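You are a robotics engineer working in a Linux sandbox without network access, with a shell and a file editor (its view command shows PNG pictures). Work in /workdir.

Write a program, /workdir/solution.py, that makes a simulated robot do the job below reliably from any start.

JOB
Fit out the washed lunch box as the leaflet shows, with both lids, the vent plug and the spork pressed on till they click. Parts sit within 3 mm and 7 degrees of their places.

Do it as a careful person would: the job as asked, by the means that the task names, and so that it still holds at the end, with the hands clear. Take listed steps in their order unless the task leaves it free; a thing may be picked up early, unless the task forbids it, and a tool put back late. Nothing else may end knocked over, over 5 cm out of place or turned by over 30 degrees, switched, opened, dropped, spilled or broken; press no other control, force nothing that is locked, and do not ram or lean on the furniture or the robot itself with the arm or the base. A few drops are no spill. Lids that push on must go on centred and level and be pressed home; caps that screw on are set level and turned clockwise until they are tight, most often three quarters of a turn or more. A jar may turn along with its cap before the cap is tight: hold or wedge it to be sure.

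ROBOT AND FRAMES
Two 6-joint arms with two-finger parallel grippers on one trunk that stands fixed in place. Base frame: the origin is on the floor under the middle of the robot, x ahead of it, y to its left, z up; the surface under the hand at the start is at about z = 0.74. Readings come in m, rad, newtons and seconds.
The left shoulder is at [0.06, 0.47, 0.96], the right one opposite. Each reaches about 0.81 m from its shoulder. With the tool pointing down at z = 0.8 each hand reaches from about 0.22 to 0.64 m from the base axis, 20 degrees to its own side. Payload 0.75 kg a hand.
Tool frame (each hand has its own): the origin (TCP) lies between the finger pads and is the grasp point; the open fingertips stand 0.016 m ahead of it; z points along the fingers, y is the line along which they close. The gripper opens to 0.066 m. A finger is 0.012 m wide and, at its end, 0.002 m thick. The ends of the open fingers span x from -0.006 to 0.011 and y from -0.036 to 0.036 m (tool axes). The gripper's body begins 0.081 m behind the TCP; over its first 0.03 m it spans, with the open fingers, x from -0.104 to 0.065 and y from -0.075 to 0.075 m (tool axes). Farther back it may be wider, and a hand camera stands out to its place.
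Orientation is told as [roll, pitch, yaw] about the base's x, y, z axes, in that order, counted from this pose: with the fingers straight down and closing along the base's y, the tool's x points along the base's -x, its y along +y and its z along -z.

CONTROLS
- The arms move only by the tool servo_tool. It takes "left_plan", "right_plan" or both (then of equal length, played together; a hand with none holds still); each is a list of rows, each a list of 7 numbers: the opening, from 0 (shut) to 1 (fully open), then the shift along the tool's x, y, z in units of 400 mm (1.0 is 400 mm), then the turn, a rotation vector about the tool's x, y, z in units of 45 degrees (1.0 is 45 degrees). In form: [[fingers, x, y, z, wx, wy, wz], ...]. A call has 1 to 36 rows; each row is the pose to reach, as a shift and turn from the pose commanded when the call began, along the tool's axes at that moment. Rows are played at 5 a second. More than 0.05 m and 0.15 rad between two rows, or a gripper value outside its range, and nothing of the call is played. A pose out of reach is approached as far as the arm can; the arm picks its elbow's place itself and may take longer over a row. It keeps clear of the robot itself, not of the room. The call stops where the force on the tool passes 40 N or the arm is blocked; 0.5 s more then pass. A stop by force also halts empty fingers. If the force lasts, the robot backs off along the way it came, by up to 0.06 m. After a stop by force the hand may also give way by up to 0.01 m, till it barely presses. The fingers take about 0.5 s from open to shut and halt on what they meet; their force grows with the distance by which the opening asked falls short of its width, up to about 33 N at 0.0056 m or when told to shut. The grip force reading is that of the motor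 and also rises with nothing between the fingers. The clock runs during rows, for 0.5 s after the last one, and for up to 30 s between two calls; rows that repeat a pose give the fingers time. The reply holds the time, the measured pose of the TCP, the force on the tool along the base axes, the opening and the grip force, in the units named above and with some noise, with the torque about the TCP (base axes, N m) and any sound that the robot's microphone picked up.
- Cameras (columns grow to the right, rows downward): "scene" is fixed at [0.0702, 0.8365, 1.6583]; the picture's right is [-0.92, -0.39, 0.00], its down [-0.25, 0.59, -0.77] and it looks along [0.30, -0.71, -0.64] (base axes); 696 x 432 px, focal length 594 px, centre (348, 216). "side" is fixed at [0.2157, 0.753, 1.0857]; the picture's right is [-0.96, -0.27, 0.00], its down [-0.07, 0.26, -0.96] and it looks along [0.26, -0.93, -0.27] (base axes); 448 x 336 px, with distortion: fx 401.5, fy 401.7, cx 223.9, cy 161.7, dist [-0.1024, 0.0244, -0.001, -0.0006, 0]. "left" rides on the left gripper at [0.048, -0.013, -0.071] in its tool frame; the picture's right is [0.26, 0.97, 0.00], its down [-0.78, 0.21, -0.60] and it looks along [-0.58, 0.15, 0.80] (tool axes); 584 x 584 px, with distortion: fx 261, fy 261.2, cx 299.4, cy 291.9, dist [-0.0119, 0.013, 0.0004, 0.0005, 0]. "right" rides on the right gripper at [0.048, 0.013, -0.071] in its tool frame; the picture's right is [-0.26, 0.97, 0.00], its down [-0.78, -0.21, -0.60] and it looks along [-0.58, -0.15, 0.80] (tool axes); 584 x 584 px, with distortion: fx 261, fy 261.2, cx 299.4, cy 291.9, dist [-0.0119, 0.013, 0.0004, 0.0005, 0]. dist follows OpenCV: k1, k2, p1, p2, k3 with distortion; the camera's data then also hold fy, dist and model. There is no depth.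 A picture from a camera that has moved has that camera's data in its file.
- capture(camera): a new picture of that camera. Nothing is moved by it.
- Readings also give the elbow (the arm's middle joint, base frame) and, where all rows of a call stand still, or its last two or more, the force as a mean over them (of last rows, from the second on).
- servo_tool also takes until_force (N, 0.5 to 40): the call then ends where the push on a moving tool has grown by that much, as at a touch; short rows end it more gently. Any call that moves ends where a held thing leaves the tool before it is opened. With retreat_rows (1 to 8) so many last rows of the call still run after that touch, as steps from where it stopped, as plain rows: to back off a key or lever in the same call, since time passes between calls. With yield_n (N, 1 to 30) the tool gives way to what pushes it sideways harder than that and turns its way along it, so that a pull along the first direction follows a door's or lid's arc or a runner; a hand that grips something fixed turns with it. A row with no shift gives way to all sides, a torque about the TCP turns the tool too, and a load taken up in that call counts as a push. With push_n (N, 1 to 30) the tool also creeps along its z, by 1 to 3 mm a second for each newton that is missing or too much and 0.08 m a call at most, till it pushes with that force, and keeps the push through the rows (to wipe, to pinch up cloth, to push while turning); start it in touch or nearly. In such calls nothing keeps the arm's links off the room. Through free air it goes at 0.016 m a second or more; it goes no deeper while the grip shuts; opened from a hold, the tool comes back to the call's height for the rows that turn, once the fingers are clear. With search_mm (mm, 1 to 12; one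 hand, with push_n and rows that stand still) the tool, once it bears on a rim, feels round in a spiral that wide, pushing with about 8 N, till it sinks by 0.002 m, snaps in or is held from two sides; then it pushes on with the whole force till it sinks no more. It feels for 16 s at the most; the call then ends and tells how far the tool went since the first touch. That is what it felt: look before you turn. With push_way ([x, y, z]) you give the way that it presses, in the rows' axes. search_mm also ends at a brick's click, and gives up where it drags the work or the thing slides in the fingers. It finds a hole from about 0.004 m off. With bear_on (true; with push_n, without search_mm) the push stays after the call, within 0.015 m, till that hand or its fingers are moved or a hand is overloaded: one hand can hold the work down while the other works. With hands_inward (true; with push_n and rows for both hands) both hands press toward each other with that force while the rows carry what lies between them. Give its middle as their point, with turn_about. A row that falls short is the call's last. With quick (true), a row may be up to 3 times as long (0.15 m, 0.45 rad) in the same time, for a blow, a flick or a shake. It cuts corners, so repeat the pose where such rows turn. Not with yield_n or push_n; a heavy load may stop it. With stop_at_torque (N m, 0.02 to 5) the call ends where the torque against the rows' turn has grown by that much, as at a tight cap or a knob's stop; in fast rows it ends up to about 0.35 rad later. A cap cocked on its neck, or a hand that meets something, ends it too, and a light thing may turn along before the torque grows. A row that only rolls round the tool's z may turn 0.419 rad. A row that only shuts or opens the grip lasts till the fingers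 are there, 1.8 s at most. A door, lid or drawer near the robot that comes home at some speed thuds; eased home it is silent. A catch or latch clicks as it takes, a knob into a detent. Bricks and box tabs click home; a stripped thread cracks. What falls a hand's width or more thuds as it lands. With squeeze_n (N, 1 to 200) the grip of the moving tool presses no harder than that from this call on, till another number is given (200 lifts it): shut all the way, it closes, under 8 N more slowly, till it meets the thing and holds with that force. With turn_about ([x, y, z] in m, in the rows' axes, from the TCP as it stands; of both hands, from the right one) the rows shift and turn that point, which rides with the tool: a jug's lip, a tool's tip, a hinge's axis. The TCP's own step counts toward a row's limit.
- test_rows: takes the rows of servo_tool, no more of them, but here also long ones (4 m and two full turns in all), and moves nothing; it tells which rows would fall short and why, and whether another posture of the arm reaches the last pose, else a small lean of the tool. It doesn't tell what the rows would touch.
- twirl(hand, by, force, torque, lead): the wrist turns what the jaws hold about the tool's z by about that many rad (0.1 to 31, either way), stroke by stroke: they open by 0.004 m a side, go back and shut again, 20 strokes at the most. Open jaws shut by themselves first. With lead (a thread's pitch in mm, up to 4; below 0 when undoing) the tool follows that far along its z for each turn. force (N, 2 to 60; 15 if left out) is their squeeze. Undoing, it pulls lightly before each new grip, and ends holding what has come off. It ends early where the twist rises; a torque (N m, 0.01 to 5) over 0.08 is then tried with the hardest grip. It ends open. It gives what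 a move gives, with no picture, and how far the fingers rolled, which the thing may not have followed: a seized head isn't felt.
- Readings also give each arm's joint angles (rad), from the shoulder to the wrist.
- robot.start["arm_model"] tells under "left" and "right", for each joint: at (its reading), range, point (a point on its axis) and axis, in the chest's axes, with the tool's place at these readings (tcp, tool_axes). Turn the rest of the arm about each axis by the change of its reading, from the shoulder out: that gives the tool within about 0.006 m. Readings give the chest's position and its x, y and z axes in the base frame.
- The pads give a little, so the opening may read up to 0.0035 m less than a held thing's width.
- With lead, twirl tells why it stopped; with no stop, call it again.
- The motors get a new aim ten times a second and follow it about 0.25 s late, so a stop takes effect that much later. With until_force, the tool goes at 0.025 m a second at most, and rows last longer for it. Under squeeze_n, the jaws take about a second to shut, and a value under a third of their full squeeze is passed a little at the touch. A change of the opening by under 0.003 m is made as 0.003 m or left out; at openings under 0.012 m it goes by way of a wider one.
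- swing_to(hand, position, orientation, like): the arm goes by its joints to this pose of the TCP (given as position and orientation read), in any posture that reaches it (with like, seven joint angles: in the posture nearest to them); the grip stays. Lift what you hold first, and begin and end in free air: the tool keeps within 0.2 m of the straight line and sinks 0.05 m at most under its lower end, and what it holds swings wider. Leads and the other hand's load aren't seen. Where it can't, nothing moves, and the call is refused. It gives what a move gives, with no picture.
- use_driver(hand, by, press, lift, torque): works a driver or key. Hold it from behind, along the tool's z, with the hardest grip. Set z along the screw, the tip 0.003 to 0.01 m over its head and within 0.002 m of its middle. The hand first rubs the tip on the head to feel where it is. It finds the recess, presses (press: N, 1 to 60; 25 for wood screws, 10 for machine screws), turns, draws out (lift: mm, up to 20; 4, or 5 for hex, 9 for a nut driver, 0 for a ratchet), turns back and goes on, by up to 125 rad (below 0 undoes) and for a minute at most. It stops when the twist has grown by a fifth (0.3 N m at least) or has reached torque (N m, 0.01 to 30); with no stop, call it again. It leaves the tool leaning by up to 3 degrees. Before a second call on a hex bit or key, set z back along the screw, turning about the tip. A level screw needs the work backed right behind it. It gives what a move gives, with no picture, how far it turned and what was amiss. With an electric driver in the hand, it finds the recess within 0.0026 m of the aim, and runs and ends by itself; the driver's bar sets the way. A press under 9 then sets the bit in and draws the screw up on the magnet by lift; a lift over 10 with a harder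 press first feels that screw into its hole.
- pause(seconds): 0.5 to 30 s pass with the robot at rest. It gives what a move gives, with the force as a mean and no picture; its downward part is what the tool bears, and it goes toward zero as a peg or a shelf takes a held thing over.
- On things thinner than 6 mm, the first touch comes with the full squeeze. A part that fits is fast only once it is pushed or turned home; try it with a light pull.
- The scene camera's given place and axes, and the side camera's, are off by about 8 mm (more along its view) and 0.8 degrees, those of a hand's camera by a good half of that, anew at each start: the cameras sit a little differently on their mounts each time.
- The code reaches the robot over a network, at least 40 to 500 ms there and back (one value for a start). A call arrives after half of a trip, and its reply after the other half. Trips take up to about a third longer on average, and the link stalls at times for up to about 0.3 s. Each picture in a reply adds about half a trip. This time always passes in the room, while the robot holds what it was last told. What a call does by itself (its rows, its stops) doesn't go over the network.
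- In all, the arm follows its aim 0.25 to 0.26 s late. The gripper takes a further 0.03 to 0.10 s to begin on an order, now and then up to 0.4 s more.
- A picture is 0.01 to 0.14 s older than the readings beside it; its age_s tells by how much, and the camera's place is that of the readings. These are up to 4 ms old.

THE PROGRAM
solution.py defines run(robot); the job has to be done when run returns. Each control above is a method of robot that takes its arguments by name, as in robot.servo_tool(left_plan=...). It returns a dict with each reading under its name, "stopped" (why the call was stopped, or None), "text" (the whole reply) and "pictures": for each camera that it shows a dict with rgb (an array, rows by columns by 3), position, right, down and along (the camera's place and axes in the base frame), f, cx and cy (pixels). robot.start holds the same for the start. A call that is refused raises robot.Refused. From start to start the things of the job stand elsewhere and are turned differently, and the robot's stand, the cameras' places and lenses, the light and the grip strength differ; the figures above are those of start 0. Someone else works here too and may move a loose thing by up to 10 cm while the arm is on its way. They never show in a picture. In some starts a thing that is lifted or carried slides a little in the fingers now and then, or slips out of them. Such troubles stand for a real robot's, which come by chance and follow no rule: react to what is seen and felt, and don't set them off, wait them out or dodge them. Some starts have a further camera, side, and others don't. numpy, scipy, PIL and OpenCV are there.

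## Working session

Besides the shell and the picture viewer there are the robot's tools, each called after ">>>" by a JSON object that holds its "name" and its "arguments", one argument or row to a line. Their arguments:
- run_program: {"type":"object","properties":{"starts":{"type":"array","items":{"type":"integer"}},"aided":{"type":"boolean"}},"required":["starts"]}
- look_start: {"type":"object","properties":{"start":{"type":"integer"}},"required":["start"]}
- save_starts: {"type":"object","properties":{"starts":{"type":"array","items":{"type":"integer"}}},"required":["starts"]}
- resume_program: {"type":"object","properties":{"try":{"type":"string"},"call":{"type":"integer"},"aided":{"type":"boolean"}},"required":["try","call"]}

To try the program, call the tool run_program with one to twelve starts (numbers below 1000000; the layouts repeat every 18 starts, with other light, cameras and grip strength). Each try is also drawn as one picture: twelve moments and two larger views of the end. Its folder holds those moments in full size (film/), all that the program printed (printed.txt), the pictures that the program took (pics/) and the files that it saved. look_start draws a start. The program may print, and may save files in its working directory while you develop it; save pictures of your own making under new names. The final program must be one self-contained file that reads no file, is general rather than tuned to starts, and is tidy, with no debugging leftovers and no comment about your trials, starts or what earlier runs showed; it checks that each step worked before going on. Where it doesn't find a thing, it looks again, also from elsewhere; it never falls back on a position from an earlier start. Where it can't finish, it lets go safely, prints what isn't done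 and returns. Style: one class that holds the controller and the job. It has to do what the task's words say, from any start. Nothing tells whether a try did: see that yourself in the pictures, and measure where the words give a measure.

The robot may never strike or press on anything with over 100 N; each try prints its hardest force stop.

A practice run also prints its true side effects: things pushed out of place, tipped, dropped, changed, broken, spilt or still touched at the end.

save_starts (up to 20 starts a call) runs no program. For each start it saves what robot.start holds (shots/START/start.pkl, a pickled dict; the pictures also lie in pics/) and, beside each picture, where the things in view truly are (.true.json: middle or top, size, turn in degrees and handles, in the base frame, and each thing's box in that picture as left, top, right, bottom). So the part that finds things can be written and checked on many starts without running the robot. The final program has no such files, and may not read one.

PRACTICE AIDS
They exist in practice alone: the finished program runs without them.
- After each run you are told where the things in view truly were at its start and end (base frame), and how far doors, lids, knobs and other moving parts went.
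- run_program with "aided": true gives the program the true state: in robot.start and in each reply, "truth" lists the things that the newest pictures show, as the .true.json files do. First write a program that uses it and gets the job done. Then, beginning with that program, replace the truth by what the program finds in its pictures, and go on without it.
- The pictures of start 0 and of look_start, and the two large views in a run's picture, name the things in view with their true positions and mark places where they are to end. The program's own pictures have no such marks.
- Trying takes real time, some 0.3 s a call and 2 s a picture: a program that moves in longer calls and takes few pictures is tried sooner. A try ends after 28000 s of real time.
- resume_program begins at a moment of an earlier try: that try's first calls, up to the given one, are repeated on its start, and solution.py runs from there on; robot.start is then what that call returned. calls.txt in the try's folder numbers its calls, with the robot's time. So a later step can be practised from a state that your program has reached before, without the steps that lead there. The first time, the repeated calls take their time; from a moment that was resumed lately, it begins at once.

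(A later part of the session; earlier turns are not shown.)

```bash
cd /workdir; ls; wc -l src/*.py tools/job.py; cat solution.py; cat src/a_head.py src/b_shapes.py src/b2_const.py
```

```text
pics
runs
shots
solution.py
src
start0
tools
view
   215 src/a_head.py
    24 src/b2_const.py
    95 src/b_shapes.py
   491 src/c_core.py
   209 src/d_survey.py
   227 src/e_plan.py
   342 src/f_hand.py
   120 src/g_job.py
  1723 tools/job.py
  3446 total
import sys; sys.path.insert(0,'/workdir/tools')
from devjob import *
def body(J,T):
    for name in ('pot','pot lid','long divider','short divider','ice pack','plug','spork'):
        J.locate(name); pk=J.picks(name); hand=min(pk,key=lambda h:pk[h].min()); t,c=np.unravel_index(pk[hand].argmin(),pk[hand].shape)
        plan=SimpleNamespace(hand=hand,choice=c,grip=HANDLING[name].grips[c],source=J.where[name]@SHAPES[name].turns[t])
        J.pick(name,plan); arm=J.arms[hand]; p=J.scene()[name]
        s=np.sign(SHOULDER[hand][1])
        try: drop_in_carry(J,hand,frame(p[:3,:3],(0.38,s*0.4,0.78)),6)
        except RuntimeError as e: print(e)
        spot=J.scene()[name][:3,3]*(1,1,0)+(0,0,.75); arm.held=None; J.set_opening(hand,.066)
        J.look_at(hand,spot,.25); print(name,tinfo(T,name)); spot=T.true(name)[:3,3]*(1,1,0)+(0,0,.75)
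        for r in (-110,0,110): J.look_at(hand,spot,.16,roll=r*DEG)
        mark(J,T,name)
def run(robot): full(robot,('028_start13',int(open('/workdir/runs/028_start13/full.txt').read().split('MARK arrange ')[1].split()[0])),body)
"""Fit out the lunch box as its leaflet shows.

Poses are 4 x 4 matrices in metres. The shapes of the things are given in millimetres, in frames
at the middle of their undersides. The hand cameras fit these shapes to the pictures; the same
fits tell how far the arms truly are from their readings.
"""
from copy import copy
from types import SimpleNamespace

import cv2
import numpy as np
from numpy.linalg import inv, norm
from scipy.optimize import least_squares

MM = 0.001
DEG = np.pi / 180
TABLE = 0.74
HANDS = ("left", "right")

# ---------------------------------------------------------------- geometry


def turn(vector):
    """Rotation matrices of rotation vectors."""
    vector = np.asarray(vector, float)
    angle = norm(vector, axis=-1)[..., None, None]
    cross = np.cross(np.eye(3), vector[..., None, :])
    return (np.eye(3) + np.sinc(angle / np.pi) * cross
            + 0.5 * np.sinc(angle / (2 * np.pi)) ** 2 * cross @ cross)


def turn_of(matrix):
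    """Rotation vector of a rotation by less than half a turn."""
    axis = 0.5 * (matrix[[2, 0, 1], [1, 2, 0]] - matrix[[1, 2, 0], [2, 0, 1]])
    return axis / np.sinc(np.arctan2(norm(axis), 0.5 * (np.trace(matrix) - 1)) / np.pi)


def about(axis, angle):
    """Rotation about the x (0), y (1) or z (2) axis."""
    return turn(np.multiply.outer(angle, np.eye(3)[axis]))


def frame(rotation=np.eye(3), position=(0, 0, 0)):
    shape = np.broadcast_shapes(np.shape(rotation)[:-2], np.shape(position)[:-1])
    pose = np.zeros(shape + (4, 4))
    pose[..., :3, :3], pose[..., :3, 3], pose[..., 3, 3] = rotation, position, 1
    return pose


def level(x, y, z=TABLE, yaw=0.0):
    return frame(about(2, yaw), np.stack(np.broadcast_arrays(x, y, z), -1))


def nudge(step):
    """Pose of a shift and a rotation vector."""
    return frame(turn(step[3:]), step[:3])


def step_of(pose):
    return np.r_[pose[:3, 3], turn_of(pose[:3, :3])]


def raised(pose, height):
    return frame(position=(0, 0, height)) @ pose


def apply(pose, points):
    return points @ np.swapaxes(pose[..., :3, :3], -1, -2) + pose[..., None, :3, 3]


def yaw_of(pose):
    return np.arctan2(pose[..., 1, 0], pose[..., 0, 0])


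def lean_of(pose):
    return np.arccos(np.clip(pose[..., 2, 2], -1, 1))


def flatten(pose, z=None):
    return level(pose[0, 3], pose[1, 3], pose[2, 3] if z is None else z, yaw_of(pose))


def wrap(angle):
    return (angle + np.pi) % (2 * np.pi) - np.pi


def ramp(value, low, high):
    return np.clip((value - low) / (high - low), 0, 1)


# ---------------------------------------------------------------- arms

SHOULDER = {"left": np.array([0.06, 0.47, 0.96]), "right": np.array([0.06, -0.47, 0.96])}
UPPER_ARM, UPPER_BEND, FOREARM, WRIST_TO_TOOL = np.hypot(0.3, 0.06), np.arctan2(0.06, 0.3), 0.3, 0.1997
JOINT_LOW = np.array([-1.6, -1.1, 0.42, -1.7, 0.25, -2.75])
JOINT_HIGH = np.array([1.6, 1.195, 3.0, 1.7, 2.1, 2.75])
STIFFNESS = np.array([80.0, 390, 320, 45, 105, 50])
CORRECTION = np.array([4, 0.01, 0.01, 5, 6, 10]) / 1000
DOWN = np.diag([-1.0, 1, -1])
FULL_OPENING = 0.066
PAD = np.array([0.0034, 0, 0.016])      # middle of the fingertips in the tool frame


def tool_pose(hand, joints):
    """Waist, shoulder, elbow, forearm roll, wrist pitch and tool roll to the tool's pose."""
    q = np.moveaxis(joints, -1, 0)
    waist = about(2, q[0])
    forearm = waist @ about(1, q[1] + q[2])
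    tool = forearm @ about(2, q[3]) @ about(1, q[4]) @ about(2, q[5])
    upper = waist @ about(1, q[1] + UPPER_BEND)
    return frame(tool, SHOULDER[hand] + UPPER_ARM * upper[..., 2] + FOREARM * forearm[..., 2]
                 + WRIST_TO_TOOL * tool[..., 2])


def joints_of(hand, pose):
    """Inverse of tool_pose; out of reach the elbow comes out nearly straight."""
    x, y, z = np.moveaxis(pose[..., :3, 3] - WRIST_TO_TOOL * pose[..., :3, 2] - SHOULDER[hand], -1, 0)
    bend = (x * x + y * y + z * z - UPPER_ARM ** 2 - FOREARM ** 2) / (2 * UPPER_ARM * FOREARM)
    waist, elbow = np.arctan2(y, x), np.arccos(np.clip(bend, -1, 0.98))
    shoulder = (np.arctan2(np.hypot(x, y), z)
                - np.arctan2(FOREARM * np.sin(elbow), UPPER_ARM + FOREARM * np.cos(elbow)))
    wrist = about(1, -shoulder - elbow) @ about(2, -waist) @ pose[..., :3, :3]
    return np.stack([waist, shoulder - UPPER_BEND, elbow + UPPER_BEND,
                     np.arctan2(wrist[..., 1, 2], wrist[..., 0, 2]), lean_of(wrist),
                     np.arctan2(wrist[..., 2, 1], -wrist[..., 2, 0])], -1)


def jacobian(hand, joints, point):
    """Shift of a point of the tool, and its turn, by each joint."""
    pose, moved = tool_pose(hand, joints), tool_pose(hand, joints + 1e-6 * np.eye(6))
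    return np.array([np.r_[(each - pose)[:3] @ np.r_[point, 1], turn_of(each[:3, :3] @ pose[:3, :3].T)]
                     for each in moved]).T / 1e-6


def pointing(yaw, lean=0.0, toward=0.0):
    """Tool down and turned by yaw, with the fingertips then leant toward an azimuth."""
    return about(2, toward) @ about(1, -lean) @ about(2, yaw - toward) @ DOWN


def finger(opening, side, part):
    """Corners of a finger's tapered end, or of its root, in the tool frame."""
    sections = {"end": ((16, -1.6, 8.3, 0, 1.8), (-24, -15.4, 16.6, 3.6, 18.4)),
                "shank": ((-24, -15.4, 16.6, 1, 18.4), (-45, -21, 22, 1, 26)),
                "root": ((-33, 10, 19, 0, 21), (-40, 10, 25, 0, 23), (-47, -21, 28, 0, 26),
                         (-62, -21, 28, 0, 34))}[part]
    return np.array([(x * MM, side * (opening / 2 + y * MM), z * MM) for z, x0, x1, y0, y1 in sections
                     for x in (x0, x1) for y in (y0, y1)])


def grid(x, y, z):
    return np.stack(np.meshgrid(x, y, z), -1).reshape(-1, 3) * MM


GRIPPER_BODY = np.vstack([grid(np.linspace(-104, 65, 10), np.linspace(-75, 75, 9), -81),
                          grid((45, 65), (-30, -10, 10, 30), -60), grid((-104, 65), (-75, 0, 75), (-111, -135))])


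def gripper(opening):
    """Points on the gripper's underside, and how much room each needs."""
    corners = np.array([finger(opening, side, part) for side in (-1, 1) for part in ("end", "shank")])
    points = np.linspace(corners[:, :4], corners[:, 4:], 7)
    points = np.linspace(points[..., :2, :], points[..., 2:, :], 3).reshape(-1, 3)
    return np.vstack([points, GRIPPER_BODY]), np.r_[np.zeros(len(points)), np.full(len(GRIPPER_BODY), 0.008)]


# ---------------------------------------------------------------- shapes

# hue, its tolerance (degrees), and the saturations between which a pixel comes to count
COLOURS = {"teal": (180, 18, 0.1, 0.5), "pale teal": (176, 26, 0.09, 0.2),
           "green": (72, 16, 0.4, 0.6), "yellow": (44, 7.5, 0.55, 0.7),
           "blue": (215, 14, 0.25, 0.45), "red": (5, 9, 0.35, 0.55),
           "orange": (24, 9, 0.5, 0.66), "wood": (31, 9, 0.25, 0.4), "pink": (343, 12, 0.17, 0.32)}


def circle(radius, z, x=0, y=0):
    angle = np.linspace(0, 2 * np.pi, 40, endpoint=False)
    return np.c_[x + radius * np.cos(angle), y + radius * np.sin(angle), np.full(40, z)] * MM


def rounded(half_x, half_y, radius, z, x=0, y=0):
    angle = (np.arange(4)[:, None] + np.linspace(0, 1, 5)).ravel() * np.pi / 2
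    corner = np.repeat([(1, 1), (-1, 1), (-1, -1), (1, -1)], 5, 0) * (half_x - radius, half_y - radius)
    return np.c_[corner + radius * np.c_[np.cos(angle), np.sin(angle)] + (x, y), np.full(20, z)] * MM


def pillow(half_x, half_y, radius, low, high, x=0):
    """A block with all its edges rounded."""
    return np.vstack([rounded(half_x - radius * (1 - c), half_y - radius * (1 - c), radius * c, z, x)
                      for c, s in ((1, 0), (0.87, 0.5), (0.5, 0.87), (0.02, 1))
                      for z in (low + radius * (1 - s), high - radius * (1 - s))])


def block(x, y, z):
    """Corners of a block from its ranges."""
    return np.array([(a, b, c) for a in x for b in y for c in z], float) * MM


def lump(colour, *points):
    """A convex piece, seen by its outline."""
    return SimpleNamespace(colour=colour, points=np.vstack(points), hole=False)


def hole(colour, *points):
    """A convex piece or an opening, seen by the colour round it."""
    return SimpleNamespace(colour=colour, points=np.vstack(points), hole=True)


def shape(pieces, solids, symmetry, glass=()):
    """Solids are blocks that hide and obstruct, glass only obstructs; symmetry is the least turn
    that changes nothing."""
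    bounds = np.array([(solid.min(0), solid.max(0)) for solid in (*solids, *glass)])
    turns = frame(about(2, np.arange(0, 360, symmetry or 15) * DEG))
    return SimpleNamespace(pieces=pieces, solids=bounds, opaque=bounds[:len(solids)], symmetry=symmetry, turns=turns,
                           size=bounds[:, 1].max(0) - bounds[:, 0].min(0))


def divider(colour, half, *ribs):
    plate = block((-half, half), (-1.5, 1.5), (0, 36))
    tab = np.vstack([block((-17, 17), (-1.5, 1.5), (36,)), block((-13, 13), (-1.5, 1.5), (48,))])
    return shape([lump(colour, piece) for piece in (plate, tab, *ribs)], [plate, tab, *ribs],
                 360 if ribs else 180)


SHAPES = {
    "box": shape(
        [lump("teal", rounded(93, 59, 9.8, 60), rounded(93, 59, 9.5, 4.8)),
         hole("teal", circle(23.2, 11.8, 49, -29), circle(23.2, 4, 49, -29))],
        [block((-93, 93), y, (0, 60)) for y in ((-59, -56.5), (56.5, 59))]
        + [block(x, (-59, 59), (0, 60)) for x in ((-93, -90.5), (90.5, 93))]
        + [block((2, 14), y, (0, 45)) for y in ((-57, -50), (50, 57))] + [block((84, 91), (-6, 6), (0, 45))], 360),
    "pot": shape([lump("white", circle(19, 40)), hole("white", circle(16, 40))],
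                 [block((-19, 19), (-19, 19), (0, 40))], 0),
    "pot lid": shape([lump("red", circle(22.5, 0), circle(22.5, 12))],
                     [block((-21, 21), (-21, 21), (0, 12))], 0),
    "long divider": divider("green", 55.5, block((-4.5, 4.5), (-7.5, -1.5), (0, 36))),
    "short divider": divider("yellow", 39.5),
    "ice pack": shape([lump("blue", pillow(21, 47, 4, 0, 22))], [block((-21, 21), (-47, 47), (0, 22))], 180),
    "lid": shape(
        [lump("teal", rounded(36, 6.9, 3.5, 11.5), pillow(36, 6.9, 3.7, 26, 34)),
         lump("teal", circle(10, 10, 0, 36), circle(10, 18.4, 0, 36))]
        + [lump("teal", block((x - 4.9, x + 4.9), (-36 + 7.6 * side, -36 + 10 * side), (10, 16.2)))
           for x in (-48, 8) for side in (-1, 1)]
        + [lump("teal", block((71.2 * side, 74 * side), (-43, -29), (10, 16))) for side in (-1, 1)]
        + [lump("pale teal", block((-80, 80), (51.1 * side, 55.6 * side), (5.8,))) for side in (-1, 1)]
        + [lump("pale teal", block((85.1 * side, 89.6 * side), (-46, 46), (5.8,))) for side in (-1, 1)],
        [block((-36, 36), (-7, 7), (10, 34)), block((-7, 7), (29, 43), (10, 18))], 360,
        glass=[block((-95, 95), (-61, 61), (6, 10))]),
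    "plug": shape([lump("pink", circle(10, 8.7), circle(10, 20)), lump("pink", circle(3.5, 0), circle(5.5, 2), circle(5.5, 9))],
                  [block((-10, 10), (-10, 10), (9, 20))], 0),
    "spork": shape(
        [lump("orange", pillow(48.3, 6.4, 3.1, 4.8, 11.5, -21.7)),
         lump("orange", *(block((x,), (-y, y), z) for x, y, z in (
             (24.3, 6.5, (0, 7.3)), (38, 14.6, (1,)), (51, 15.9, (3.5,)), (70, 12.2, (2.5,)))))],
        [block((-70, 25), (-6.4, 6.4), (5, 11)), block((25, 70), (-16, 16), (0, 6))], 360),
    "rack": shape([lump("wood", block((-62, 62), (-45, 45), (0, 10)))],
                  [block((-62, 62), (-45, 45), (0, 10))], 180),
}
VEILED_BOX = [lump("tint", SHAPES["box"].pieces[0].points)]


def pinches(*spots):
    """Tool poses that pinch a thing at (x, y, z), closing across a yaw, with every lean."""
    leans = np.arange(-45, 46, 5) * DEG
    return np.concatenate([frame(pointing(yaw * DEG, leans, yaw * DEG), np.array(spot) * MM)
                           for *spot, yaw in spots]) @ frame(position=(0, 0, 0.003) - PAD)


def handling(width, gap, release, *spots):
    """How wide a thing is at its grips, and how much wider the fingers open to take it and to let it go."""
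    return SimpleNamespace(width=width * MM, gap=gap * MM, release=release * MM, grips=pinches(*spots))


HANDLING = {
    "box": handling(2.5, 16, 9, *((x, y, 44, yaw) for x in (-40, -16, 34) for y in (-57.8, 57.8) for yaw in (0, 180)),
                    *((x, y, 44, yaw) for x, y in ((-91.8, 0), (91.8, 26)) for yaw in (-90, 90))),
    "pot": handling(38, 16, 8, (0, 0, 26, 0)),
    "pot lid": handling(45, 14, 8, (0, 0, 5.5, 0)),
    "long divider": handling(9, 16, 8, (0, -3, 27, 0), (0, -3, 27, 180)),
    "short divider": handling(3, 16, 9, (0, 0, 35, 0)),
    "ice pack": handling(42, 14, 5, (0, 0, 12, 90)),
    "lid": handling(14, 16, 10, (0, 0, 18, 0), (0, 0, 18, 180)),
    "plug": handling(20, 16, 8, (0, 0, 14, 0)),
    "spork": handling(13, 14, 8, (-14, 0, 6.5, 0), (-14, 0, 6.5, 180)),
}


def seat(host, x, y, z, yaw, stops, within, skew=0, drop=0, clicks=False):
    """A part's place in its host; the heights above it at which it is lined up, and under which it
    has entered. A part as long as its gap passes the rim skewed. One for whose grip there is no room
    is let go in its guides, and drops."""
    return SimpleNamespace(host=host, pose=level(x * MM, y * MM, z * MM, yaw * DEG), stops=np.array(stops) * MM,
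                           within=within * MM, skew=skew * DEG, drop=drop * MM, clicks=clicks)


# in the leaflet's order
SEATS = {
    "pot": seat("box", 49, -29, 4, 0, (66, 16), 4),
    "pot lid": seat("pot", 0, 0, 32, 0, (35, 16), 4, clicks=True),
    "long divider": seat("box", 8, 0, 4, 90, (64, 51), 18, skew=16, drop=9),
    "short divider": seat("box", 50, 0, 4, 0, (64, 52), 22, skew=20, drop=13),
    "ice pack": seat("box", -43, 0, 4, 0, (66, 18), 4),
    "lid": seat("box", 0, 0, 54.5, 0, (45, 14), 4, clicks=True),
    "plug": seat("lid", 0, 36, 10, 0, (30, 14), 7.2, clicks=True),
    "spork": seat("lid", 0, -36, 10, 0, (30, 15), 5, clicks=True),
}
PRESSING = {name: pinches(*((x, 0, top + 3, yaw) for yaw in range(90, 450, every))) for name, x, top, every in (
    ("pot lid", 0, 12, 30), ("long divider", 0, 48, 180), ("short divider", 0, 48, 180),
    ("lid", 0, 34, 30), ("plug", 0, 20, 30), ("spork", -14, 11.5, 90))}
DIVIDERS = ("long divider", "short divider")
SMALL_PARTS = ("pot", "pot lid", "ice pack", "plug")
ROW_UNITS = np.array([0.4] * 3 + [np.pi / 4] * 3)
MOUNT_SPREAD = np.array([3 * MM, 3 * MM, 7 * MM, 0.4 * DEG, 0.4 * DEG, 0.4 * DEG])
MOUNT_FLOOR = np.array([0.3 * MM, 0.3 * MM, 0.4 * MM, 0.12 * DEG, 0.12 * DEG, 0.12 * DEG])
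ERROR_SPREAD = np.r_[np.array([1.2, 0.4, 0.4, 4, 2.5, 0.8]) * DEG, 6 * MM, 6 * MM, 4 * MM, MOUNT_SPREAD]
SIGHTING_FLOOR = np.array([0.4 * MM, 0.4 * MM, 0.4 * MM, 0.15 * DEG, 0.15 * DEG, 0.15 * DEG])
STANDING = np.array([10 * MM, 10 * MM, 0.7 * MM, 0.3 * DEG, 0.3 * DEG, 10 * DEG])
LOOSE = np.array([20 * MM, 20 * MM, 20 * MM, 5 * DEG, 5 * DEG, 10 * DEG])

FEET = {"long divider": (0.01,), "short divider": (0.01,), "spork": (0.012, 0)}
WORKSPACE = np.array([(0.2, -0.62), (0.74, 0.48)])
CALIBRATION_VIEWS = ((0, 10, 0.2), (-80, 20, 0.2), (-140, 10, 0.24), (140, 25, 0.24), (70, 10, 0.2), (0, 35, 0.22))
SAFE_HEIGHT = 0.9
LEAFLET_WIDTH, LEAFLET_SLOPE = 0.42, 0.4
PARKED = {hand: frame(pointing(0), (0.36, SHOULDER[hand][1], 1.02)) for hand in HANDS}
LIFT = 0.03
ROOM = {"rack": 0.012, "lid": 0.012, "long divider": 0.012, "short divider": 0.012}
BLEEDING = 0.3
UNMOVED = np.array([1.5 * MM, 1.5 * MM, 0.7 * MM, 0.3 * DEG, 0.3 * DEG, 1 * DEG])
IN_HAND = np.array([0.4 * MM, 0.3 * MM, 0.3 * MM, 0.3 * DEG, 0.3 * DEG, 0.3 * DEG])
GUIDED = np.array([0.7 * MM, 0.4 * MM, 1.0 * MM, 0.7 * DEG, 1.5 * DEG, 0.3 * DEG])
SEATED = np.array([1.5 * MM, 1.5 * MM, 0.5 * MM, 0.2 * DEG, 0.2 * DEG, 2 * DEG])
PICKED = np.array([1.2 * MM, 0.6 * MM, 0.8 * MM, 0.6 * DEG, 0.7 * DEG, 0.7 * DEG])
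SLIPPED = np.array([1.0 * MM, 0.3 * MM, 1.0 * MM, 0.1 * DEG, 0.7 * DEG, 0.1 * DEG])
ROW6 = np.array([MM] * 3 + [DEG] * 3)  #dev
```

```bash
cd /workdir; cat src/c_core.py
```

```text
class LunchBoxJob:
    def __init__(self, robot):
        self.robot = robot
        self.reading = robot.start
        self.arms = {hand: self.new_arm(hand) for hand in HANDS}
        self.where = {}             # last known poses of the loose things
        self.lying = {}             # how they rest: their poses over a level frame on the table
        self.fitted = {}            # poses of the fitted parts in the box
        self.sightings = []         # poses of the box in the hand cameras, for the calibration
        self.snaps = 0              # clicks heard so far
        self.clicked = set()        # parts that were heard to click home
        self.done = []              # parts that were seen to sit in their places
        self.mapped, self.maps = None, {}       # the picture last searched for colours, and its colour maps
        self.leaflet = self.table_edge = self.rack_home = None

    def note(self, *words):  #dev
        print(f"[{len(self.robot.calls)}]", *(np.round(w / (ROW6 if len(w) == 6 else MM), 1) if isinstance(w, np.ndarray) else round(w, 2) if isinstance(w, float) else w for w in words))  #dev

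    def new_arm(self, hand):
        """Errors are 6 joint offsets, a shift of the shoulder and 6 of the camera's mount."""
        pose = self.read_pose(hand)
        return SimpleNamespace(
            aim=joints_of(hand, pose), adrift=True, goal=pose, opening=self.reading[hand + "_width"],
            held=None, grip=None, choice=None, in_view=0,
            mount=inv(pose) @ self.picture_pose(self.robot.start["pictures"][hand]),
            cast=np.ones(3, np.float32), errors=np.zeros(15), mount_seen=np.zeros(6), mount_weight=np.diag(1 / MOUNT_SPREAD))

    # ------------------------------------------------------------ readings and true poses

    def read_pose(self, hand):
        roll, pitch, yaw = self.reading[hand + "_orientation"]
        return frame(about(2, yaw) @ about(1, pitch) @ about(0, roll) @ DOWN, self.reading[hand + "_position"])

    @staticmethod
    def picture_pose(picture):
        u, _, v = np.linalg.svd(np.stack([picture["right"], picture["down"], picture["along"]], 1))
        return frame(u @ v, picture["position"])

    def true_pose(self, hand, joints, errors=None):
        errors = self.arms[hand].errors if errors is None else errors
        return frame(position=errors[6:9]) @ tool_pose(hand, joints + errors[:6])

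    def joints_for(self, hand, pose):
        """The joint readings at which the tool truly has this pose."""
        errors = self.arms[hand].errors
        return joints_of(hand, frame(position=-errors[6:9]) @ pose) - errors[:6]

    def joints(self, hand):
        return joints_of(hand, self.read_pose(hand))

    def tool(self, hand):
        return self.true_pose(hand, self.joints(hand))

    def camera(self, view):
        arm = self.arms[view.hand]
        return self.true_pose(view.hand, view.joints) @ arm.mount @ nudge(arm.errors[9:])

    def slack(self, hand, pose):
        """How far the joints stay from their limits; negative out of reach."""
        joints = self.joints_for(hand, pose)
        return np.minimum(joints - JOINT_LOW, JOINT_HIGH - joints).min(-1)

    # ------------------------------------------------------------ motion

    def play(self, hand, path, opening=None, **options):
        """Command a list of joint positions; tells whether it ran to its end."""
        arm = self.arms[hand]
        arm.opening = arm.opening if opening is None else opening
        for first in range(0, len(path), 36):
            batch = np.array(path[first:first + 36])
            rows = [[min(arm.opening / FULL_OPENING, 1.0), *(step_of(step) / ROW_UNITS).tolist()]
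                    for step in inv(tool_pose(hand, arm.aim)) @ tool_pose(hand, batch)]
            self.reading = self.robot.servo_tool(**{hand + "_plan": rows}, **options)
            self.snaps += self.reading["text"].count("snap")
            if "heard" in self.reading["text"]: self.note(self.reading["text"][self.reading["text"].index("heard"):])  #dev
            arm.aim = batch[-1]
            if self.reading["stopped"]:
                self.note("STOPPED", self.reading["stopped"])  #dev
                for each in HANDS:
                    self.lose_aim(each)
                if arm.held and "left the tool" in self.reading["stopped"]:
                    raise RuntimeError(f"the {arm.held} slipped out of the fingers")
                return False
        return True

    def lose_aim(self, hand):
        """After a stop of either hand the commanded pose can only be guessed."""
        arm, now = self.arms[hand], self.joints(hand)
        arm.aim, arm.goal, arm.adrift = now - self.lag(hand, now, 0), self.tool(hand), True

    def anchor(self, hand):
        """Make sure of the commanded pose by an absolute move to it."""
        aim = tool_pose(hand, self.arms[hand].aim)
        tilt = aim[:3, :3] @ DOWN
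        orientation = [np.arctan2(tilt[2, 1], tilt[2, 2]), -np.arcsin(tilt[2, 0]), yaw_of(tilt)]
        self.reading = self.robot.swing_to(hand=hand, position=aim[:3, 3].tolist(),
                                           orientation=[float(angle) for angle in orientation])
        self.arms[hand].adrift = False

    def follow(self, hand, waypoints, stride=0.04, **options):
        """Go through joint positions in rows that are short enough, and come to rest."""
        path = [self.arms[hand].aim]
        for waypoint in waypoints:
            line = tool_pose(hand, np.linspace(path[-1], waypoint, 9))
            steps = np.array([step_of(step) for step in inv(line[:-1]) @ line[1:]])
            rows = 8 * max(norm(steps[:, :3], axis=1).max() / stride, norm(steps[:, 3:], axis=1).max() / 0.135)
            path += list(np.linspace(path[-1], waypoint, int(rows) + 2)[1:])
        return self.play(hand, path[1:] + path[-1:], **options)

    @staticmethod
    def lag(hand, joints, direction):
        """How far the joints trail their aims when they move this way; most where they lift the arm."""
        lever = norm(tool_pose(hand, joints)[:2, 3] - SHOULDER[hand][:2])
        return (np.array([0, 0.003 + 0.035 * lever, 0.008, 0, 0.002, 0])
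                - np.sign(direction) * np.array([0.002, 0.005 + 0.019 * lever, 0.005, 0.002, 0.002, 0.002]))

    def move(self, hand, *goals):
        """Go by the joints through free air."""
        arm, waypoints = self.arms[hand], []
        last = self.joints(hand)
        lag = np.clip(last - arm.aim, self.lag(hand, last, 1), self.lag(hand, last, -1))
        for goal in goals:
            joints = self.joints_for(hand, goal)
            lag = lag + ramp(abs(joints - last), 0.002, 0.008) * (self.lag(hand, joints, joints - last) - lag)
            waypoints.append(joints - lag)
            last = joints
        arm.goal = goals[-1]
        if not self.follow(hand, waypoints) or norm(self.miss(hand)[:3]) > 0.045:
            self.lose_aim(hand)
            raise RuntimeError(f"the {hand} arm was held up on its way")
        if arm.adrift:
            self.anchor(hand)

    def rise(self, hand, height, steer=0):
        """Go straight up or down from where the tool is, taking up the joints' play first."""
        arm, now, tool = self.arms[hand], self.joints(hand), self.tool(hand)
        heights = np.linspace(0, height, 2 + int(abs(height) / 0.012))
        path = self.joints_for(hand, np.array([raised(tool, each) for each in heights]))
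        way = np.sign(path[-1] - path[0]) * (abs(path[-1] - path[0]) > 0.002)
        play = way * np.maximum(way * (now - self.lag(hand, now, way) - arm.aim) - 0.002, 0)
        return self.follow(hand, arm.aim + steer + play + path[int(abs(play).max() < 0.005):] - path[0])

    def relax(self, hand):
        """Stop pushing, and stay."""
        arm, now = self.arms[hand], self.joints(hand)
        arm.goal = self.tool(hand)
        self.follow(hand, [now - self.lag(hand, now, 0)])

    def working_point(self, hand):
        """The middle of the held thing's underside, or else of the fingertips, in the tool frame."""
        arm = self.arms[hand]
        return inv(arm.grip)[:3, 3] if arm.held else PAD

    def miss(self, hand):
        """Shift of the working point and turn that would bring the tool to its goal, in base axes."""
        goal, tool = self.arms[hand].goal, self.tool(hand)
        return np.r_[(goal - tool)[:3] @ np.r_[self.working_point(hand), 1], turn_of(goal[:3, :3] @ tool[:3, :3].T)]

    def steering(self, hand):
        """The step of the waist and the wrist, which have little play, that brings the tool over its goal."""
        weights = 1 / np.array([0.2 * MM, 0.2 * MM, np.inf, 0.8 * DEG, 0.8 * DEG, 0.2 * DEG])
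        slopes = weights[:, None] * jacobian(hand, self.joints(hand), self.working_point(hand))
        miss = self.miss(hand)
        step = np.linalg.solve(slopes.T @ slopes + np.diag(CORRECTION ** -2), slopes.T @ (weights * miss))
        return np.clip(step, -0.025, 0.025) * (0.6 + 0.4 * ramp(norm(miss[:2]), 1.5 * MM, 4 * MM))

    def lower(self, hand, goal, tolerance, stride=0.015):
        """Come down onto a goal from straight above, steering on the way; false if the tool is held up."""
        arm, resting, behind = self.arms[hand], False, 0.0
        arm.goal, free = goal, min(self.reading[hand + "_wrist_force"][2], 3)
        for _ in range(40):
            miss = self.miss(hand)
            height, off = -miss[2], max(norm(miss[:2]), 0.1 * abs(miss[5])) / tolerance
            if height > 0.002 and off < 1.3 + height / 0.006:
                step = min(stride, max(height - 0.006, 0.003), height - 0.0005)
                if not self.rise(hand, -step, self.steering(hand)):
                    return False
                short, force = step - height - self.miss(hand)[2], self.reading[hand + "_wrist_force"][2]
                resting, behind = False, max(0.0, 0.8 * behind + short)
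                self.note("    down", self.miss(hand), self.reading[hand + "_wrist_force"])  #dev
                if behind > 0.008 or (behind > 0.0025 and force > free + 4):
                    return False
                free = force if behind < 0.001 else free
            elif off > 1:
                now, step = self.joints(hand), self.steering(hand)
                step[1:3] = 0 if resting else (now - self.lag(hand, now, 0) - arm.aim)[1:3]
                self.follow(hand, [arm.aim + step])
                resting, tolerance = True, 1.08 * tolerance
            else:
                break
        self.note("  lowered", _, self.miss(hand))  #dev
        return True

    def approach(self, hand, goal, tolerance, stride=0.015):
        """Get over a goal through free air, and come down onto it."""
        self.arms[hand].goal = goal
        miss = self.miss(hand)
        if norm(miss[:2]) > 0.005 or norm(miss[3:]) > 2.5 * DEG or miss[2] > 0.003:
            self.move(hand, self.within_reach(hand, raised(goal, max(0.01, -miss[2]))))
        return self.lower(hand, goal, tolerance, stride)

    def set_opening(self, hand, opening, **options):
        self.play(hand, [self.arms[hand].aim] * 2, opening, **options)
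        return self.reading[hand + "_width"]

    # ------------------------------------------------------------ pictures

    def look(self, hand):
        """A white-balanced picture of the hand's camera, with the fingers masked."""
        picture = self.robot.capture(camera=hand)["pictures"][hand]
        return self.view_of(hand, picture, self.reading[hand + "_width"])  #dev

    def view_of(self, hand, picture, opening):  #dev
        opening = self.reading[hand + "_width"]
        image = picture["rgb"].astype(np.float32)
        grey = image[::4, ::4].reshape(-1, 3)
        grey = grey[(np.ptp(grey, axis=1) < 0.25 * grey.max(1)) & (grey.min(1) > 40) & (grey.max(1) < 230)]
        if len(grey) > 2500:
            self.arms[hand].cast = np.median(grey / grey.mean(1, keepdims=True), 0)
        image = cv2.GaussianBlur(image / self.arms[hand].cast, (0, 0), 0.7)
        view = SimpleNamespace(
            hand=hand, image=image, hsv=cv2.cvtColor(image, cv2.COLOR_RGB2HSV), opening=opening,
            joints=self.joints(hand),
            focal=np.array([picture["f"], picture.get("fy", picture["f"])]),
            centre=np.array([picture["cx"], picture["cy"]]) - 0.5, distortion=picture.get("dist", np.zeros(5)))
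        self.mask_fingers(view)
        return view

    def mask_fingers(self, view):
        arm = self.arms[view.hand]
        seen_from = inv(arm.mount @ nudge(arm.errors[9:]))
        fingers = [apply(seen_from, finger(view.opening, side, part))
                   for side in (-1, 1) for part in ("end", "shank", "root")]
        view.fingers = cv2.dilate(self.paint(view, fingers), np.ones((7, 7), np.uint8))

    @staticmethod
    def project(view, points):
        """Pixels of points in the camera's frame."""
        x, y = np.moveaxis(points[..., :2] / np.maximum(points[..., 2:], 0.004), -1, 0)
        k1, k2, p1, p2, k3 = view.distortion
        square = np.minimum(x * x + y * y, 3)
        radial = 1 + square * (k1 + square * (k2 + square * k3))
        return view.centre + view.focal * np.stack([x * radial + 2 * p1 * x * y + p2 * (square + 2 * x * x),
                                                    y * radial + 2 * p2 * x * y + p1 * (square + 2 * y * y)], -1)

    def ground(self, view, pixels, height):
        """Where the rays of these pixels meet a level plane."""
        camera = self.camera(view)
        rays = np.c_[(pixels - view.centre) / view.focal, np.ones(len(pixels))]
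        for _ in range(2):
            rays[:, :2] += (pixels - self.project(view, rays)) / view.focal
        rays = rays @ camera[:3, :3].T
        return camera[:3, 3] + rays * ((height - camera[2, 3]) / np.minimum(rays[:, 2:], -0.05))

    def paint(self, view, lumps):
        """Mask of convex point sets in the camera's frame."""
        mask = np.zeros(view.image.shape[:2], np.uint8)
        for points in lumps:
            corners = np.round(8 * self.project(view, points)).astype(np.int32)
            cv2.fillConvexPoly(mask, cv2.convexHull(corners), 1, shift=3)
        return mask

    @staticmethod
    def sample(image, pixels):
        pixels = pixels.astype(np.float32).reshape(len(pixels), -1, 2)
        return cv2.remap(image, pixels, None, cv2.INTER_LINEAR, borderMode=cv2.BORDER_REPLICATE)

    def colour_map(self, view, colour, lenient=False):
        """How well each pixel has this colour, from 0 to 1; lenient takes in shaded and blurred pixels."""
        if view is not self.mapped:
            self.mapped, self.maps = view, {}
        if (colour, lenient) not in self.maps:
            hue, saturation, value = cv2.split(view.hsv)
            if colour == "white":
                around = cv2.morphologyEx(value, cv2.MORPH_OPEN, np.ones((13, 13), np.uint8))
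                match = ramp(saturation, 0.33, 0.23) * (1 if lenient else ramp(value / (around + 5), 1.1, 1.4))
            else:
                middle, tolerance, pale, full = COLOURS[colour]
                more, less = (12, 0.7) if lenient else (0, 1)
                match = (ramp(abs((hue - middle + 180) % 360 - 180) - more, 1.3 * tolerance, 0.7 * tolerance)
                         * ramp(saturation, less * pale, less * full) * ramp(saturation * value, 4, 9))
            self.maps[colour, lenient] = match.astype(np.float32)
        return self.maps[colour, lenient]

    # ------------------------------------------------------------ fitting shapes to pictures

    def outline(self, view, points, seen_from):
        """Points every few pixels along a convex piece's outline, their pixels and outward normals."""
        local = apply(seen_from, points)
        hull = cv2.convexHull(np.float32(1000 * local[:, :2] / np.maximum(local[:, 2:], 0.004)), returnPoints=False)
        corners = points[np.r_[hull[:, 0], hull[0]]]
        length = norm(np.diff(np.clip(self.project(view, apply(seen_from, corners)), -600, 1200), axis=0), axis=1)
        marks = np.r_[0, np.cumsum(length)]
        along = np.arange(1.5, marks[-1], 3.0)
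        index = np.searchsorted(marks, along) - 1
        edge = corners[index + 1] - corners[index]
        spots = corners[index] + edge * ((along - marks[index]) / length[index])[:, None]
        pixels = self.project(view, apply(seen_from, spots))
        tangent = self.project(view, apply(seen_from, spots + 0.01 * edge)) - pixels
        normals = tangent[:, ::-1] * (1, -1) / (norm(tangent, axis=1, keepdims=True) + 1e-12)
        inside = ((pixels > 5) & (pixels < np.array(view.image.shape[1::-1]) - 6)).all(1)
        inside &= apply(seen_from, spots)[:, 2] > 0.01
        return spots[inside], pixels[inside], normals[inside]

    def scene(self):
        """Poses of all things, the held ones too."""
        held = {arm.held: self.tool(hand) @ inv(arm.grip) for hand, arm in self.arms.items() if arm.held}
        things = {**self.where, **held}
        return {**things, **{name: things["box"] @ pose for name, pose in self.fitted.items()}}

    @staticmethod
    def hidden(eye, points, scene):
        """Which points lie behind a solid; a solid does not hide its own surface."""
        behind = np.zeros(len(points), bool)
        for name, pose in scene.items():
            low, high = SHAPES[name].opaque[:, None, 0] - MM, SHAPES[name].opaque[:, None, 1] + MM
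            start, ends = apply(inv(pose), eye[None]), apply(inv(pose), points)
            near, far = (low - start) / (ends - start + 1e-12), (high - start) / (ends - start + 1e-12)
            enters, leaves = np.minimum(near, far).max(-1), np.maximum(near, far).min(-1)
            behind |= ((enters < leaves) & (leaves > 0) & (leaves < 1)).any(0)
        return behind

    def find_edges(self, view, pixels, normals, colour, reach):
        """How far along each normal the colour ends, to a fraction of a pixel; nan where it does not."""
        steps = np.arange(-reach - 3, reach + 3.1, 0.5)
        line = pixels[:, None] + normals[:, None] * steps[:, None]
        profile, offsets, rows = self.sample(view.image, line), steps[6:-6], np.arange(len(pixels))
        closeness = np.exp(-0.5 * (offsets / reach) ** 2)

        def drop(values):
            return values[:, 4:-8] - values[:, 8:-4]

        if colour in COLOURS:
            match = sum(self.sample(self.colour_map(view, colour, lenient), line) for lenient in (False, True))
            score, least = (match[:, 1:-11] + match[:, 3:-9] - match[:, 9:-3] - match[:, 11:-1]) / 2, 0.35
            best = np.argmax(score * closeness, 1)
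            contrast = profile[rows, best + 1] - profile[rows, best + 11]
            slope = drop(np.einsum("nkc,nc->nk", profile, contrast - contrast.mean(1, keepdims=True)))
        else:
            shade = profile.mean(-1) + 15
            slope, least = -drop(shade) / shade[:, 6:-6], 0.06
            if colour == "white":
                slope = np.max([-slope, 0.6 * slope, -drop(self.sample(view.hsv[..., 1].copy(), line))], 0)
            elif colour == "tint":
                slope, least = drop(profile @ (-1, 0.5, 0.5) / shade), 0.012
            score, best = slope, np.argmax(slope * closeness, 1)
        peak = np.argmax(np.where(abs(offsets - offsets[best, None]) < 1.6, slope, -np.inf), 1)
        peak = np.clip(peak, 1, len(offsets) - 2)
        before, top, after = (slope[rows, peak + k] for k in (-1, 0, 1))
        offset = offsets[peak] + 0.5 * np.clip(0.5 * (before - after) / np.minimum(before - 2 * top + after, -1e-9), -1, 1)
        return np.where(score[rows, best] > least, offset, np.nan)

    def match(self, view, pieces, pose, reach, scene):
        """Visible outline points of the pieces, the edges found for them, their normals and pieces.
        A thing of the scene that has no pose is the one that is being fitted; it can hide its own holes."""
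        camera = self.camera(view)
        seen_from, found = inv(camera) @ pose, [np.zeros((0, 8))]
        lumps = [apply(seen_from, piece.points) for piece in pieces if not piece.hole]
        body = self.paint(view, lumps).astype(np.float32)
        for number, piece in enumerate(pieces):
            spots, pixels, normals = self.outline(view, piece.points, seen_from)
            if not piece.colour or not len(spots):
                continue
            screens = {name: pose if own is None else own for name, own in scene.items() if own is not None or piece.hole}
            clear = ~self.hidden(camera[:3, 3], apply(pose, spots), screens)
            if piece.colour != "dark":
                clear &= self.sample(view.fingers, pixels)[:, 0] == 0
            if not piece.hole:
                clear &= self.sample(body, pixels + 2.5 * normals)[:, 0] < 0.5
            spots, pixels, normals = spots[clear], pixels[clear], normals[clear] * (-1 if piece.hole else 1)
            if len(spots):
                edges = pixels + normals * self.find_edges(view, pixels, normals, piece.colour, reach)[:, None]
                found.append(np.c_[spots, edges, normals, np.full(len(spots), number)])
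        return np.split(np.vstack(found), [3, 5, 7], axis=1)

    def fit_pieces(self, view, pieces, pose, spread, scene, pivot=None, reaches=(8, 4, 2.5, 2.5)):
        """Refine a pose on the picture's edges. Spread is how far it may be off along and about the
        pivot's axes; a seventh unknown is how far the colour bleeds over the outline. Support is the
        share of the visible outline that agrees with the result."""
        pivot = flatten(pose) if pivot is None else pivot
        seen_from, inner = inv(self.camera(view)) @ pivot, inv(pivot) @ pose
        step, spread = np.zeros(7), np.r_[spread, BLEEDING]
        for reach in reaches:
            spots, edges, normals, numbers = self.match(view, pieces, pivot @ nudge(step[:6]) @ inner, reach, scene)
            for _ in range(4):
                steps = step + 1e-6 * np.eye(8, 7, -1)
                trials = np.array([seen_from @ nudge(each[:6]) @ inner for each in steps])
                misses = ((self.project(view, apply(trials, spots)) - edges) * normals).sum(-1) + steps[:, 6:]
                miss, slopes = np.nan_to_num(misses[0], nan=99), np.nan_to_num(misses[1:] - misses[0]) / 1e-6
                weight = 1 / (1 + (miss / max(0.7, reach / 3)) ** 2) ** 2
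                weight /= 0.25 * max(1, weight.sum() / 60)
                information = slopes * weight @ slopes.T + np.diag(spread ** -2)
                step = step - np.linalg.solve(information, slopes @ (weight * miss) + step / spread ** 2)
                step[6] = np.clip(step[6], -2.5 * BLEEDING, 2.5 * BLEEDING)
        count, covariance = int((abs(miss) < 1.1).sum()), inv(information)[:6, :6]
        fit = SimpleNamespace(pose=pivot @ nudge(step[:6]) @ inner, covariance=covariance,
                              doubt=np.sqrt(np.diag(covariance)), count=count, support=count / (len(miss) + 2))
        fit.merit = count * fit.support - 0.25 * np.sum((step / spread) ** 2)
        vars(fit).update(step=step[:6], agrees=abs(miss) < 1.1, numbers=numbers[:, 0], edges=edges, bleed=step[6])  #dev
        return fit

    def fit(self, view, name, pose, spread=STANDING, **options):
        """Fit a thing's shape; the ring in the box is not to be seen once the pot stands in it."""
        pieces = SHAPES[name].pieces[:1 if name == "box" and self.fitted else None]
        return self.fit_pieces(view, pieces, pose, spread, {**self.scene(), name: None}, **options)

    def slide_over(self, view, name, pose, radius):
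        """Shift a thing's silhouette over the picture; returns the best score and pose."""
        seen_from, pieces = inv(self.camera(view)) @ pose, SHAPES[name].pieces
        colour = pieces[0].colour
        lumps = [apply(seen_from, piece.points) for piece in pieces if not piece.hole and piece.colour == colour]
        body = self.paint(view, lumps)
        x, y, width, height = cv2.boundingRect(cv2.dilate(body, np.ones((9, 9), np.uint8)))
        if body.sum() < 30:
            return 0, pose
        holes = [apply(seen_from, piece.points) for piece in pieces if piece.hole]
        body = (body & ~self.paint(view, holes))[y:y + height, x:x + width]
        template = (1.7 * body - 0.7 * cv2.dilate(body, np.ones((7, 7), np.uint8))).astype(np.float32)
        centre = pieces[0].points.mean(0, keepdims=True)
        middle = apply(seen_from, centre)
        pad = int(np.clip(radius * view.focal[0] / max(middle[0, 2], 0.03), 3, 80))
        evidence = np.pad((2 * ramp(self.colour_map(view, colour), 0.1, 0.6) - 1) * (1 - view.fingers), pad)
        scores = cv2.matchTemplate(evidence[y:y + height + 2 * pad, x:x + width + 2 * pad], template, cv2.TM_CCORR)
        _, score, _, corner = cv2.minMaxLoc(scores)
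        pixel = self.project(view, middle)
        start, end = self.ground(view, np.vstack([pixel, pixel + np.array(corner) - pad]), apply(pose, centre)[0, 2])
        return score / abs(template).sum(), frame(position=end - start) @ pose

    def search(self, view, name, pose, radius, yaws=(0,), spread=STANDING):
        """Fit a thing that may be off by this radius and by these turns."""
        guesses = [self.slide_over(view, name, pose @ frame(about(2, yaw)), radius) for yaw in yaws]
        best = self.slide_over(view, name, max(guesses, key=lambda guess: guess[0])[1], radius / 3)[1]
        return max((self.fit(view, name, guess, spread) for guess in (pose, best)), key=lambda fit: fit.merit)

    # ------------------------------------------------------------ calibration

    def calibrate_camera(self, views):
        """Tell where the camera sits on its mount from the outlines of the open fingers."""
        arm, opening = self.arms[views[0].hand], views[0].opening
        view = SimpleNamespace(**{**vars(views[0]), "image": np.mean([view.image for view in views], 0)})
        ends = [lump("dark", finger(opening, side, "end")) for side in (-1, 1)]
        shanks = [lump(None, finger(opening, side, "shank")) for side in (-1, 1)]
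        seen_from, camera = inv(arm.mount), self.camera(view)
        spots, _, normals = map(np.vstack, zip(*(self.outline(view, end.points, seen_from) for end in ends)))
        spots, normals = spots[spots[:, 2] > -0.018][::2], normals[spots[:, 2] > -0.018][::2]
        shifts = np.mgrid[-8:9, -8:9, -18:19:2].reshape(3, -1).T * MM
        pixels, shade = self.project(view, apply(seen_from, spots) - shifts[:, None]), view.image.mean(-1)
        contrast = self.sample(shade, pixels + 2.5 * normals) - self.sample(shade, pixels - 2.5 * normals)
        tool = camera @ frame(position=-shifts[np.clip(contrast, -20, 20).mean(1).argmax()]) @ seen_from
        fit = self.fit_pieces(view, ends + shanks, tool, MOUNT_SPREAD, {}, pivot=camera, reaches=(4, 3, 2.5))
        if fit.support > 0.55:
            arm.mount_weight = np.linalg.cholesky(inv(fit.covariance + np.diag(MOUNT_FLOOR ** 2))).T
            arm.mount_seen = arm.errors[9:] = step_of(seen_from @ inv(fit.pose) @ camera)
        for view in views:
            self.mask_fingers(view)

    def note_box(self, view, fit):
        """Keep a good sighting of the box on the table for the calibration."""
        if fit.support > 0.6 and fit.count > 80:
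            self.sightings.append(SimpleNamespace(
                hand=view.hand, joints=view.joints, box=inv(self.camera(view)) @ fit.pose,
                doubt=np.hypot(2 * fit.doubt, SIGHTING_FLOOR)))

    def calibrate(self):
        """Find the arms' errors: in every sighting the box stands level on the table, and from one
        sighting to the next it stays where it is, unless somebody has moved it."""
        seen = self.sightings
        if not seen:
            return
        joints, boxes, doubt = (np.array([getattr(s, key) for s in seen]) for key in ("joints", "box", "doubt"))
        link_doubt = np.hypot(doubt[1:], doubt[:-1])[:, [0, 1, 5]]

        def misses(scaled):
            poses, priors = np.zeros_like(boxes), []
            for hand, errors in zip(HANDS, scaled.reshape(2, -1) * ERROR_SPREAD):
                arm, own = self.arms[hand], np.array([s.hand == hand for s in seen])
                poses[own] = self.true_pose(hand, joints[own], errors) @ arm.mount @ nudge(errors[9:]) @ boxes[own]
                priors += [errors[:9] / ERROR_SPREAD[:9], arm.mount_weight @ (errors[9:] - arm.mount_seen)]
            unlevel = np.c_[poses[:, 2, 3] - TABLE, poses[:, 2, 1], poses[:, 2, 0]] / doubt[:, 2:5]
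            moves = inv(poses[:-1]) @ poses[1:]
            moved = np.c_[moves[:, :2, 3], np.sin(2 * yaw_of(moves)) / 2] / link_doubt
            data = np.vstack([unlevel, moved])
            size = norm(data, axis=1, keepdims=True) / softness + 1e-9
            return np.concatenate([(data * np.sqrt(np.log1p(size ** 2)) / size).ravel()] + priors)

        scaled = np.concatenate([self.arms[hand].errors / ERROR_SPREAD for hand in HANDS])
        for softness in (10, 2):
            scaled = least_squares(misses, scaled, max_nfev=12).x
        for hand, errors in zip(HANDS, scaled.reshape(2, -1) * ERROR_SPREAD):
            self.arms[hand].errors = errors
```

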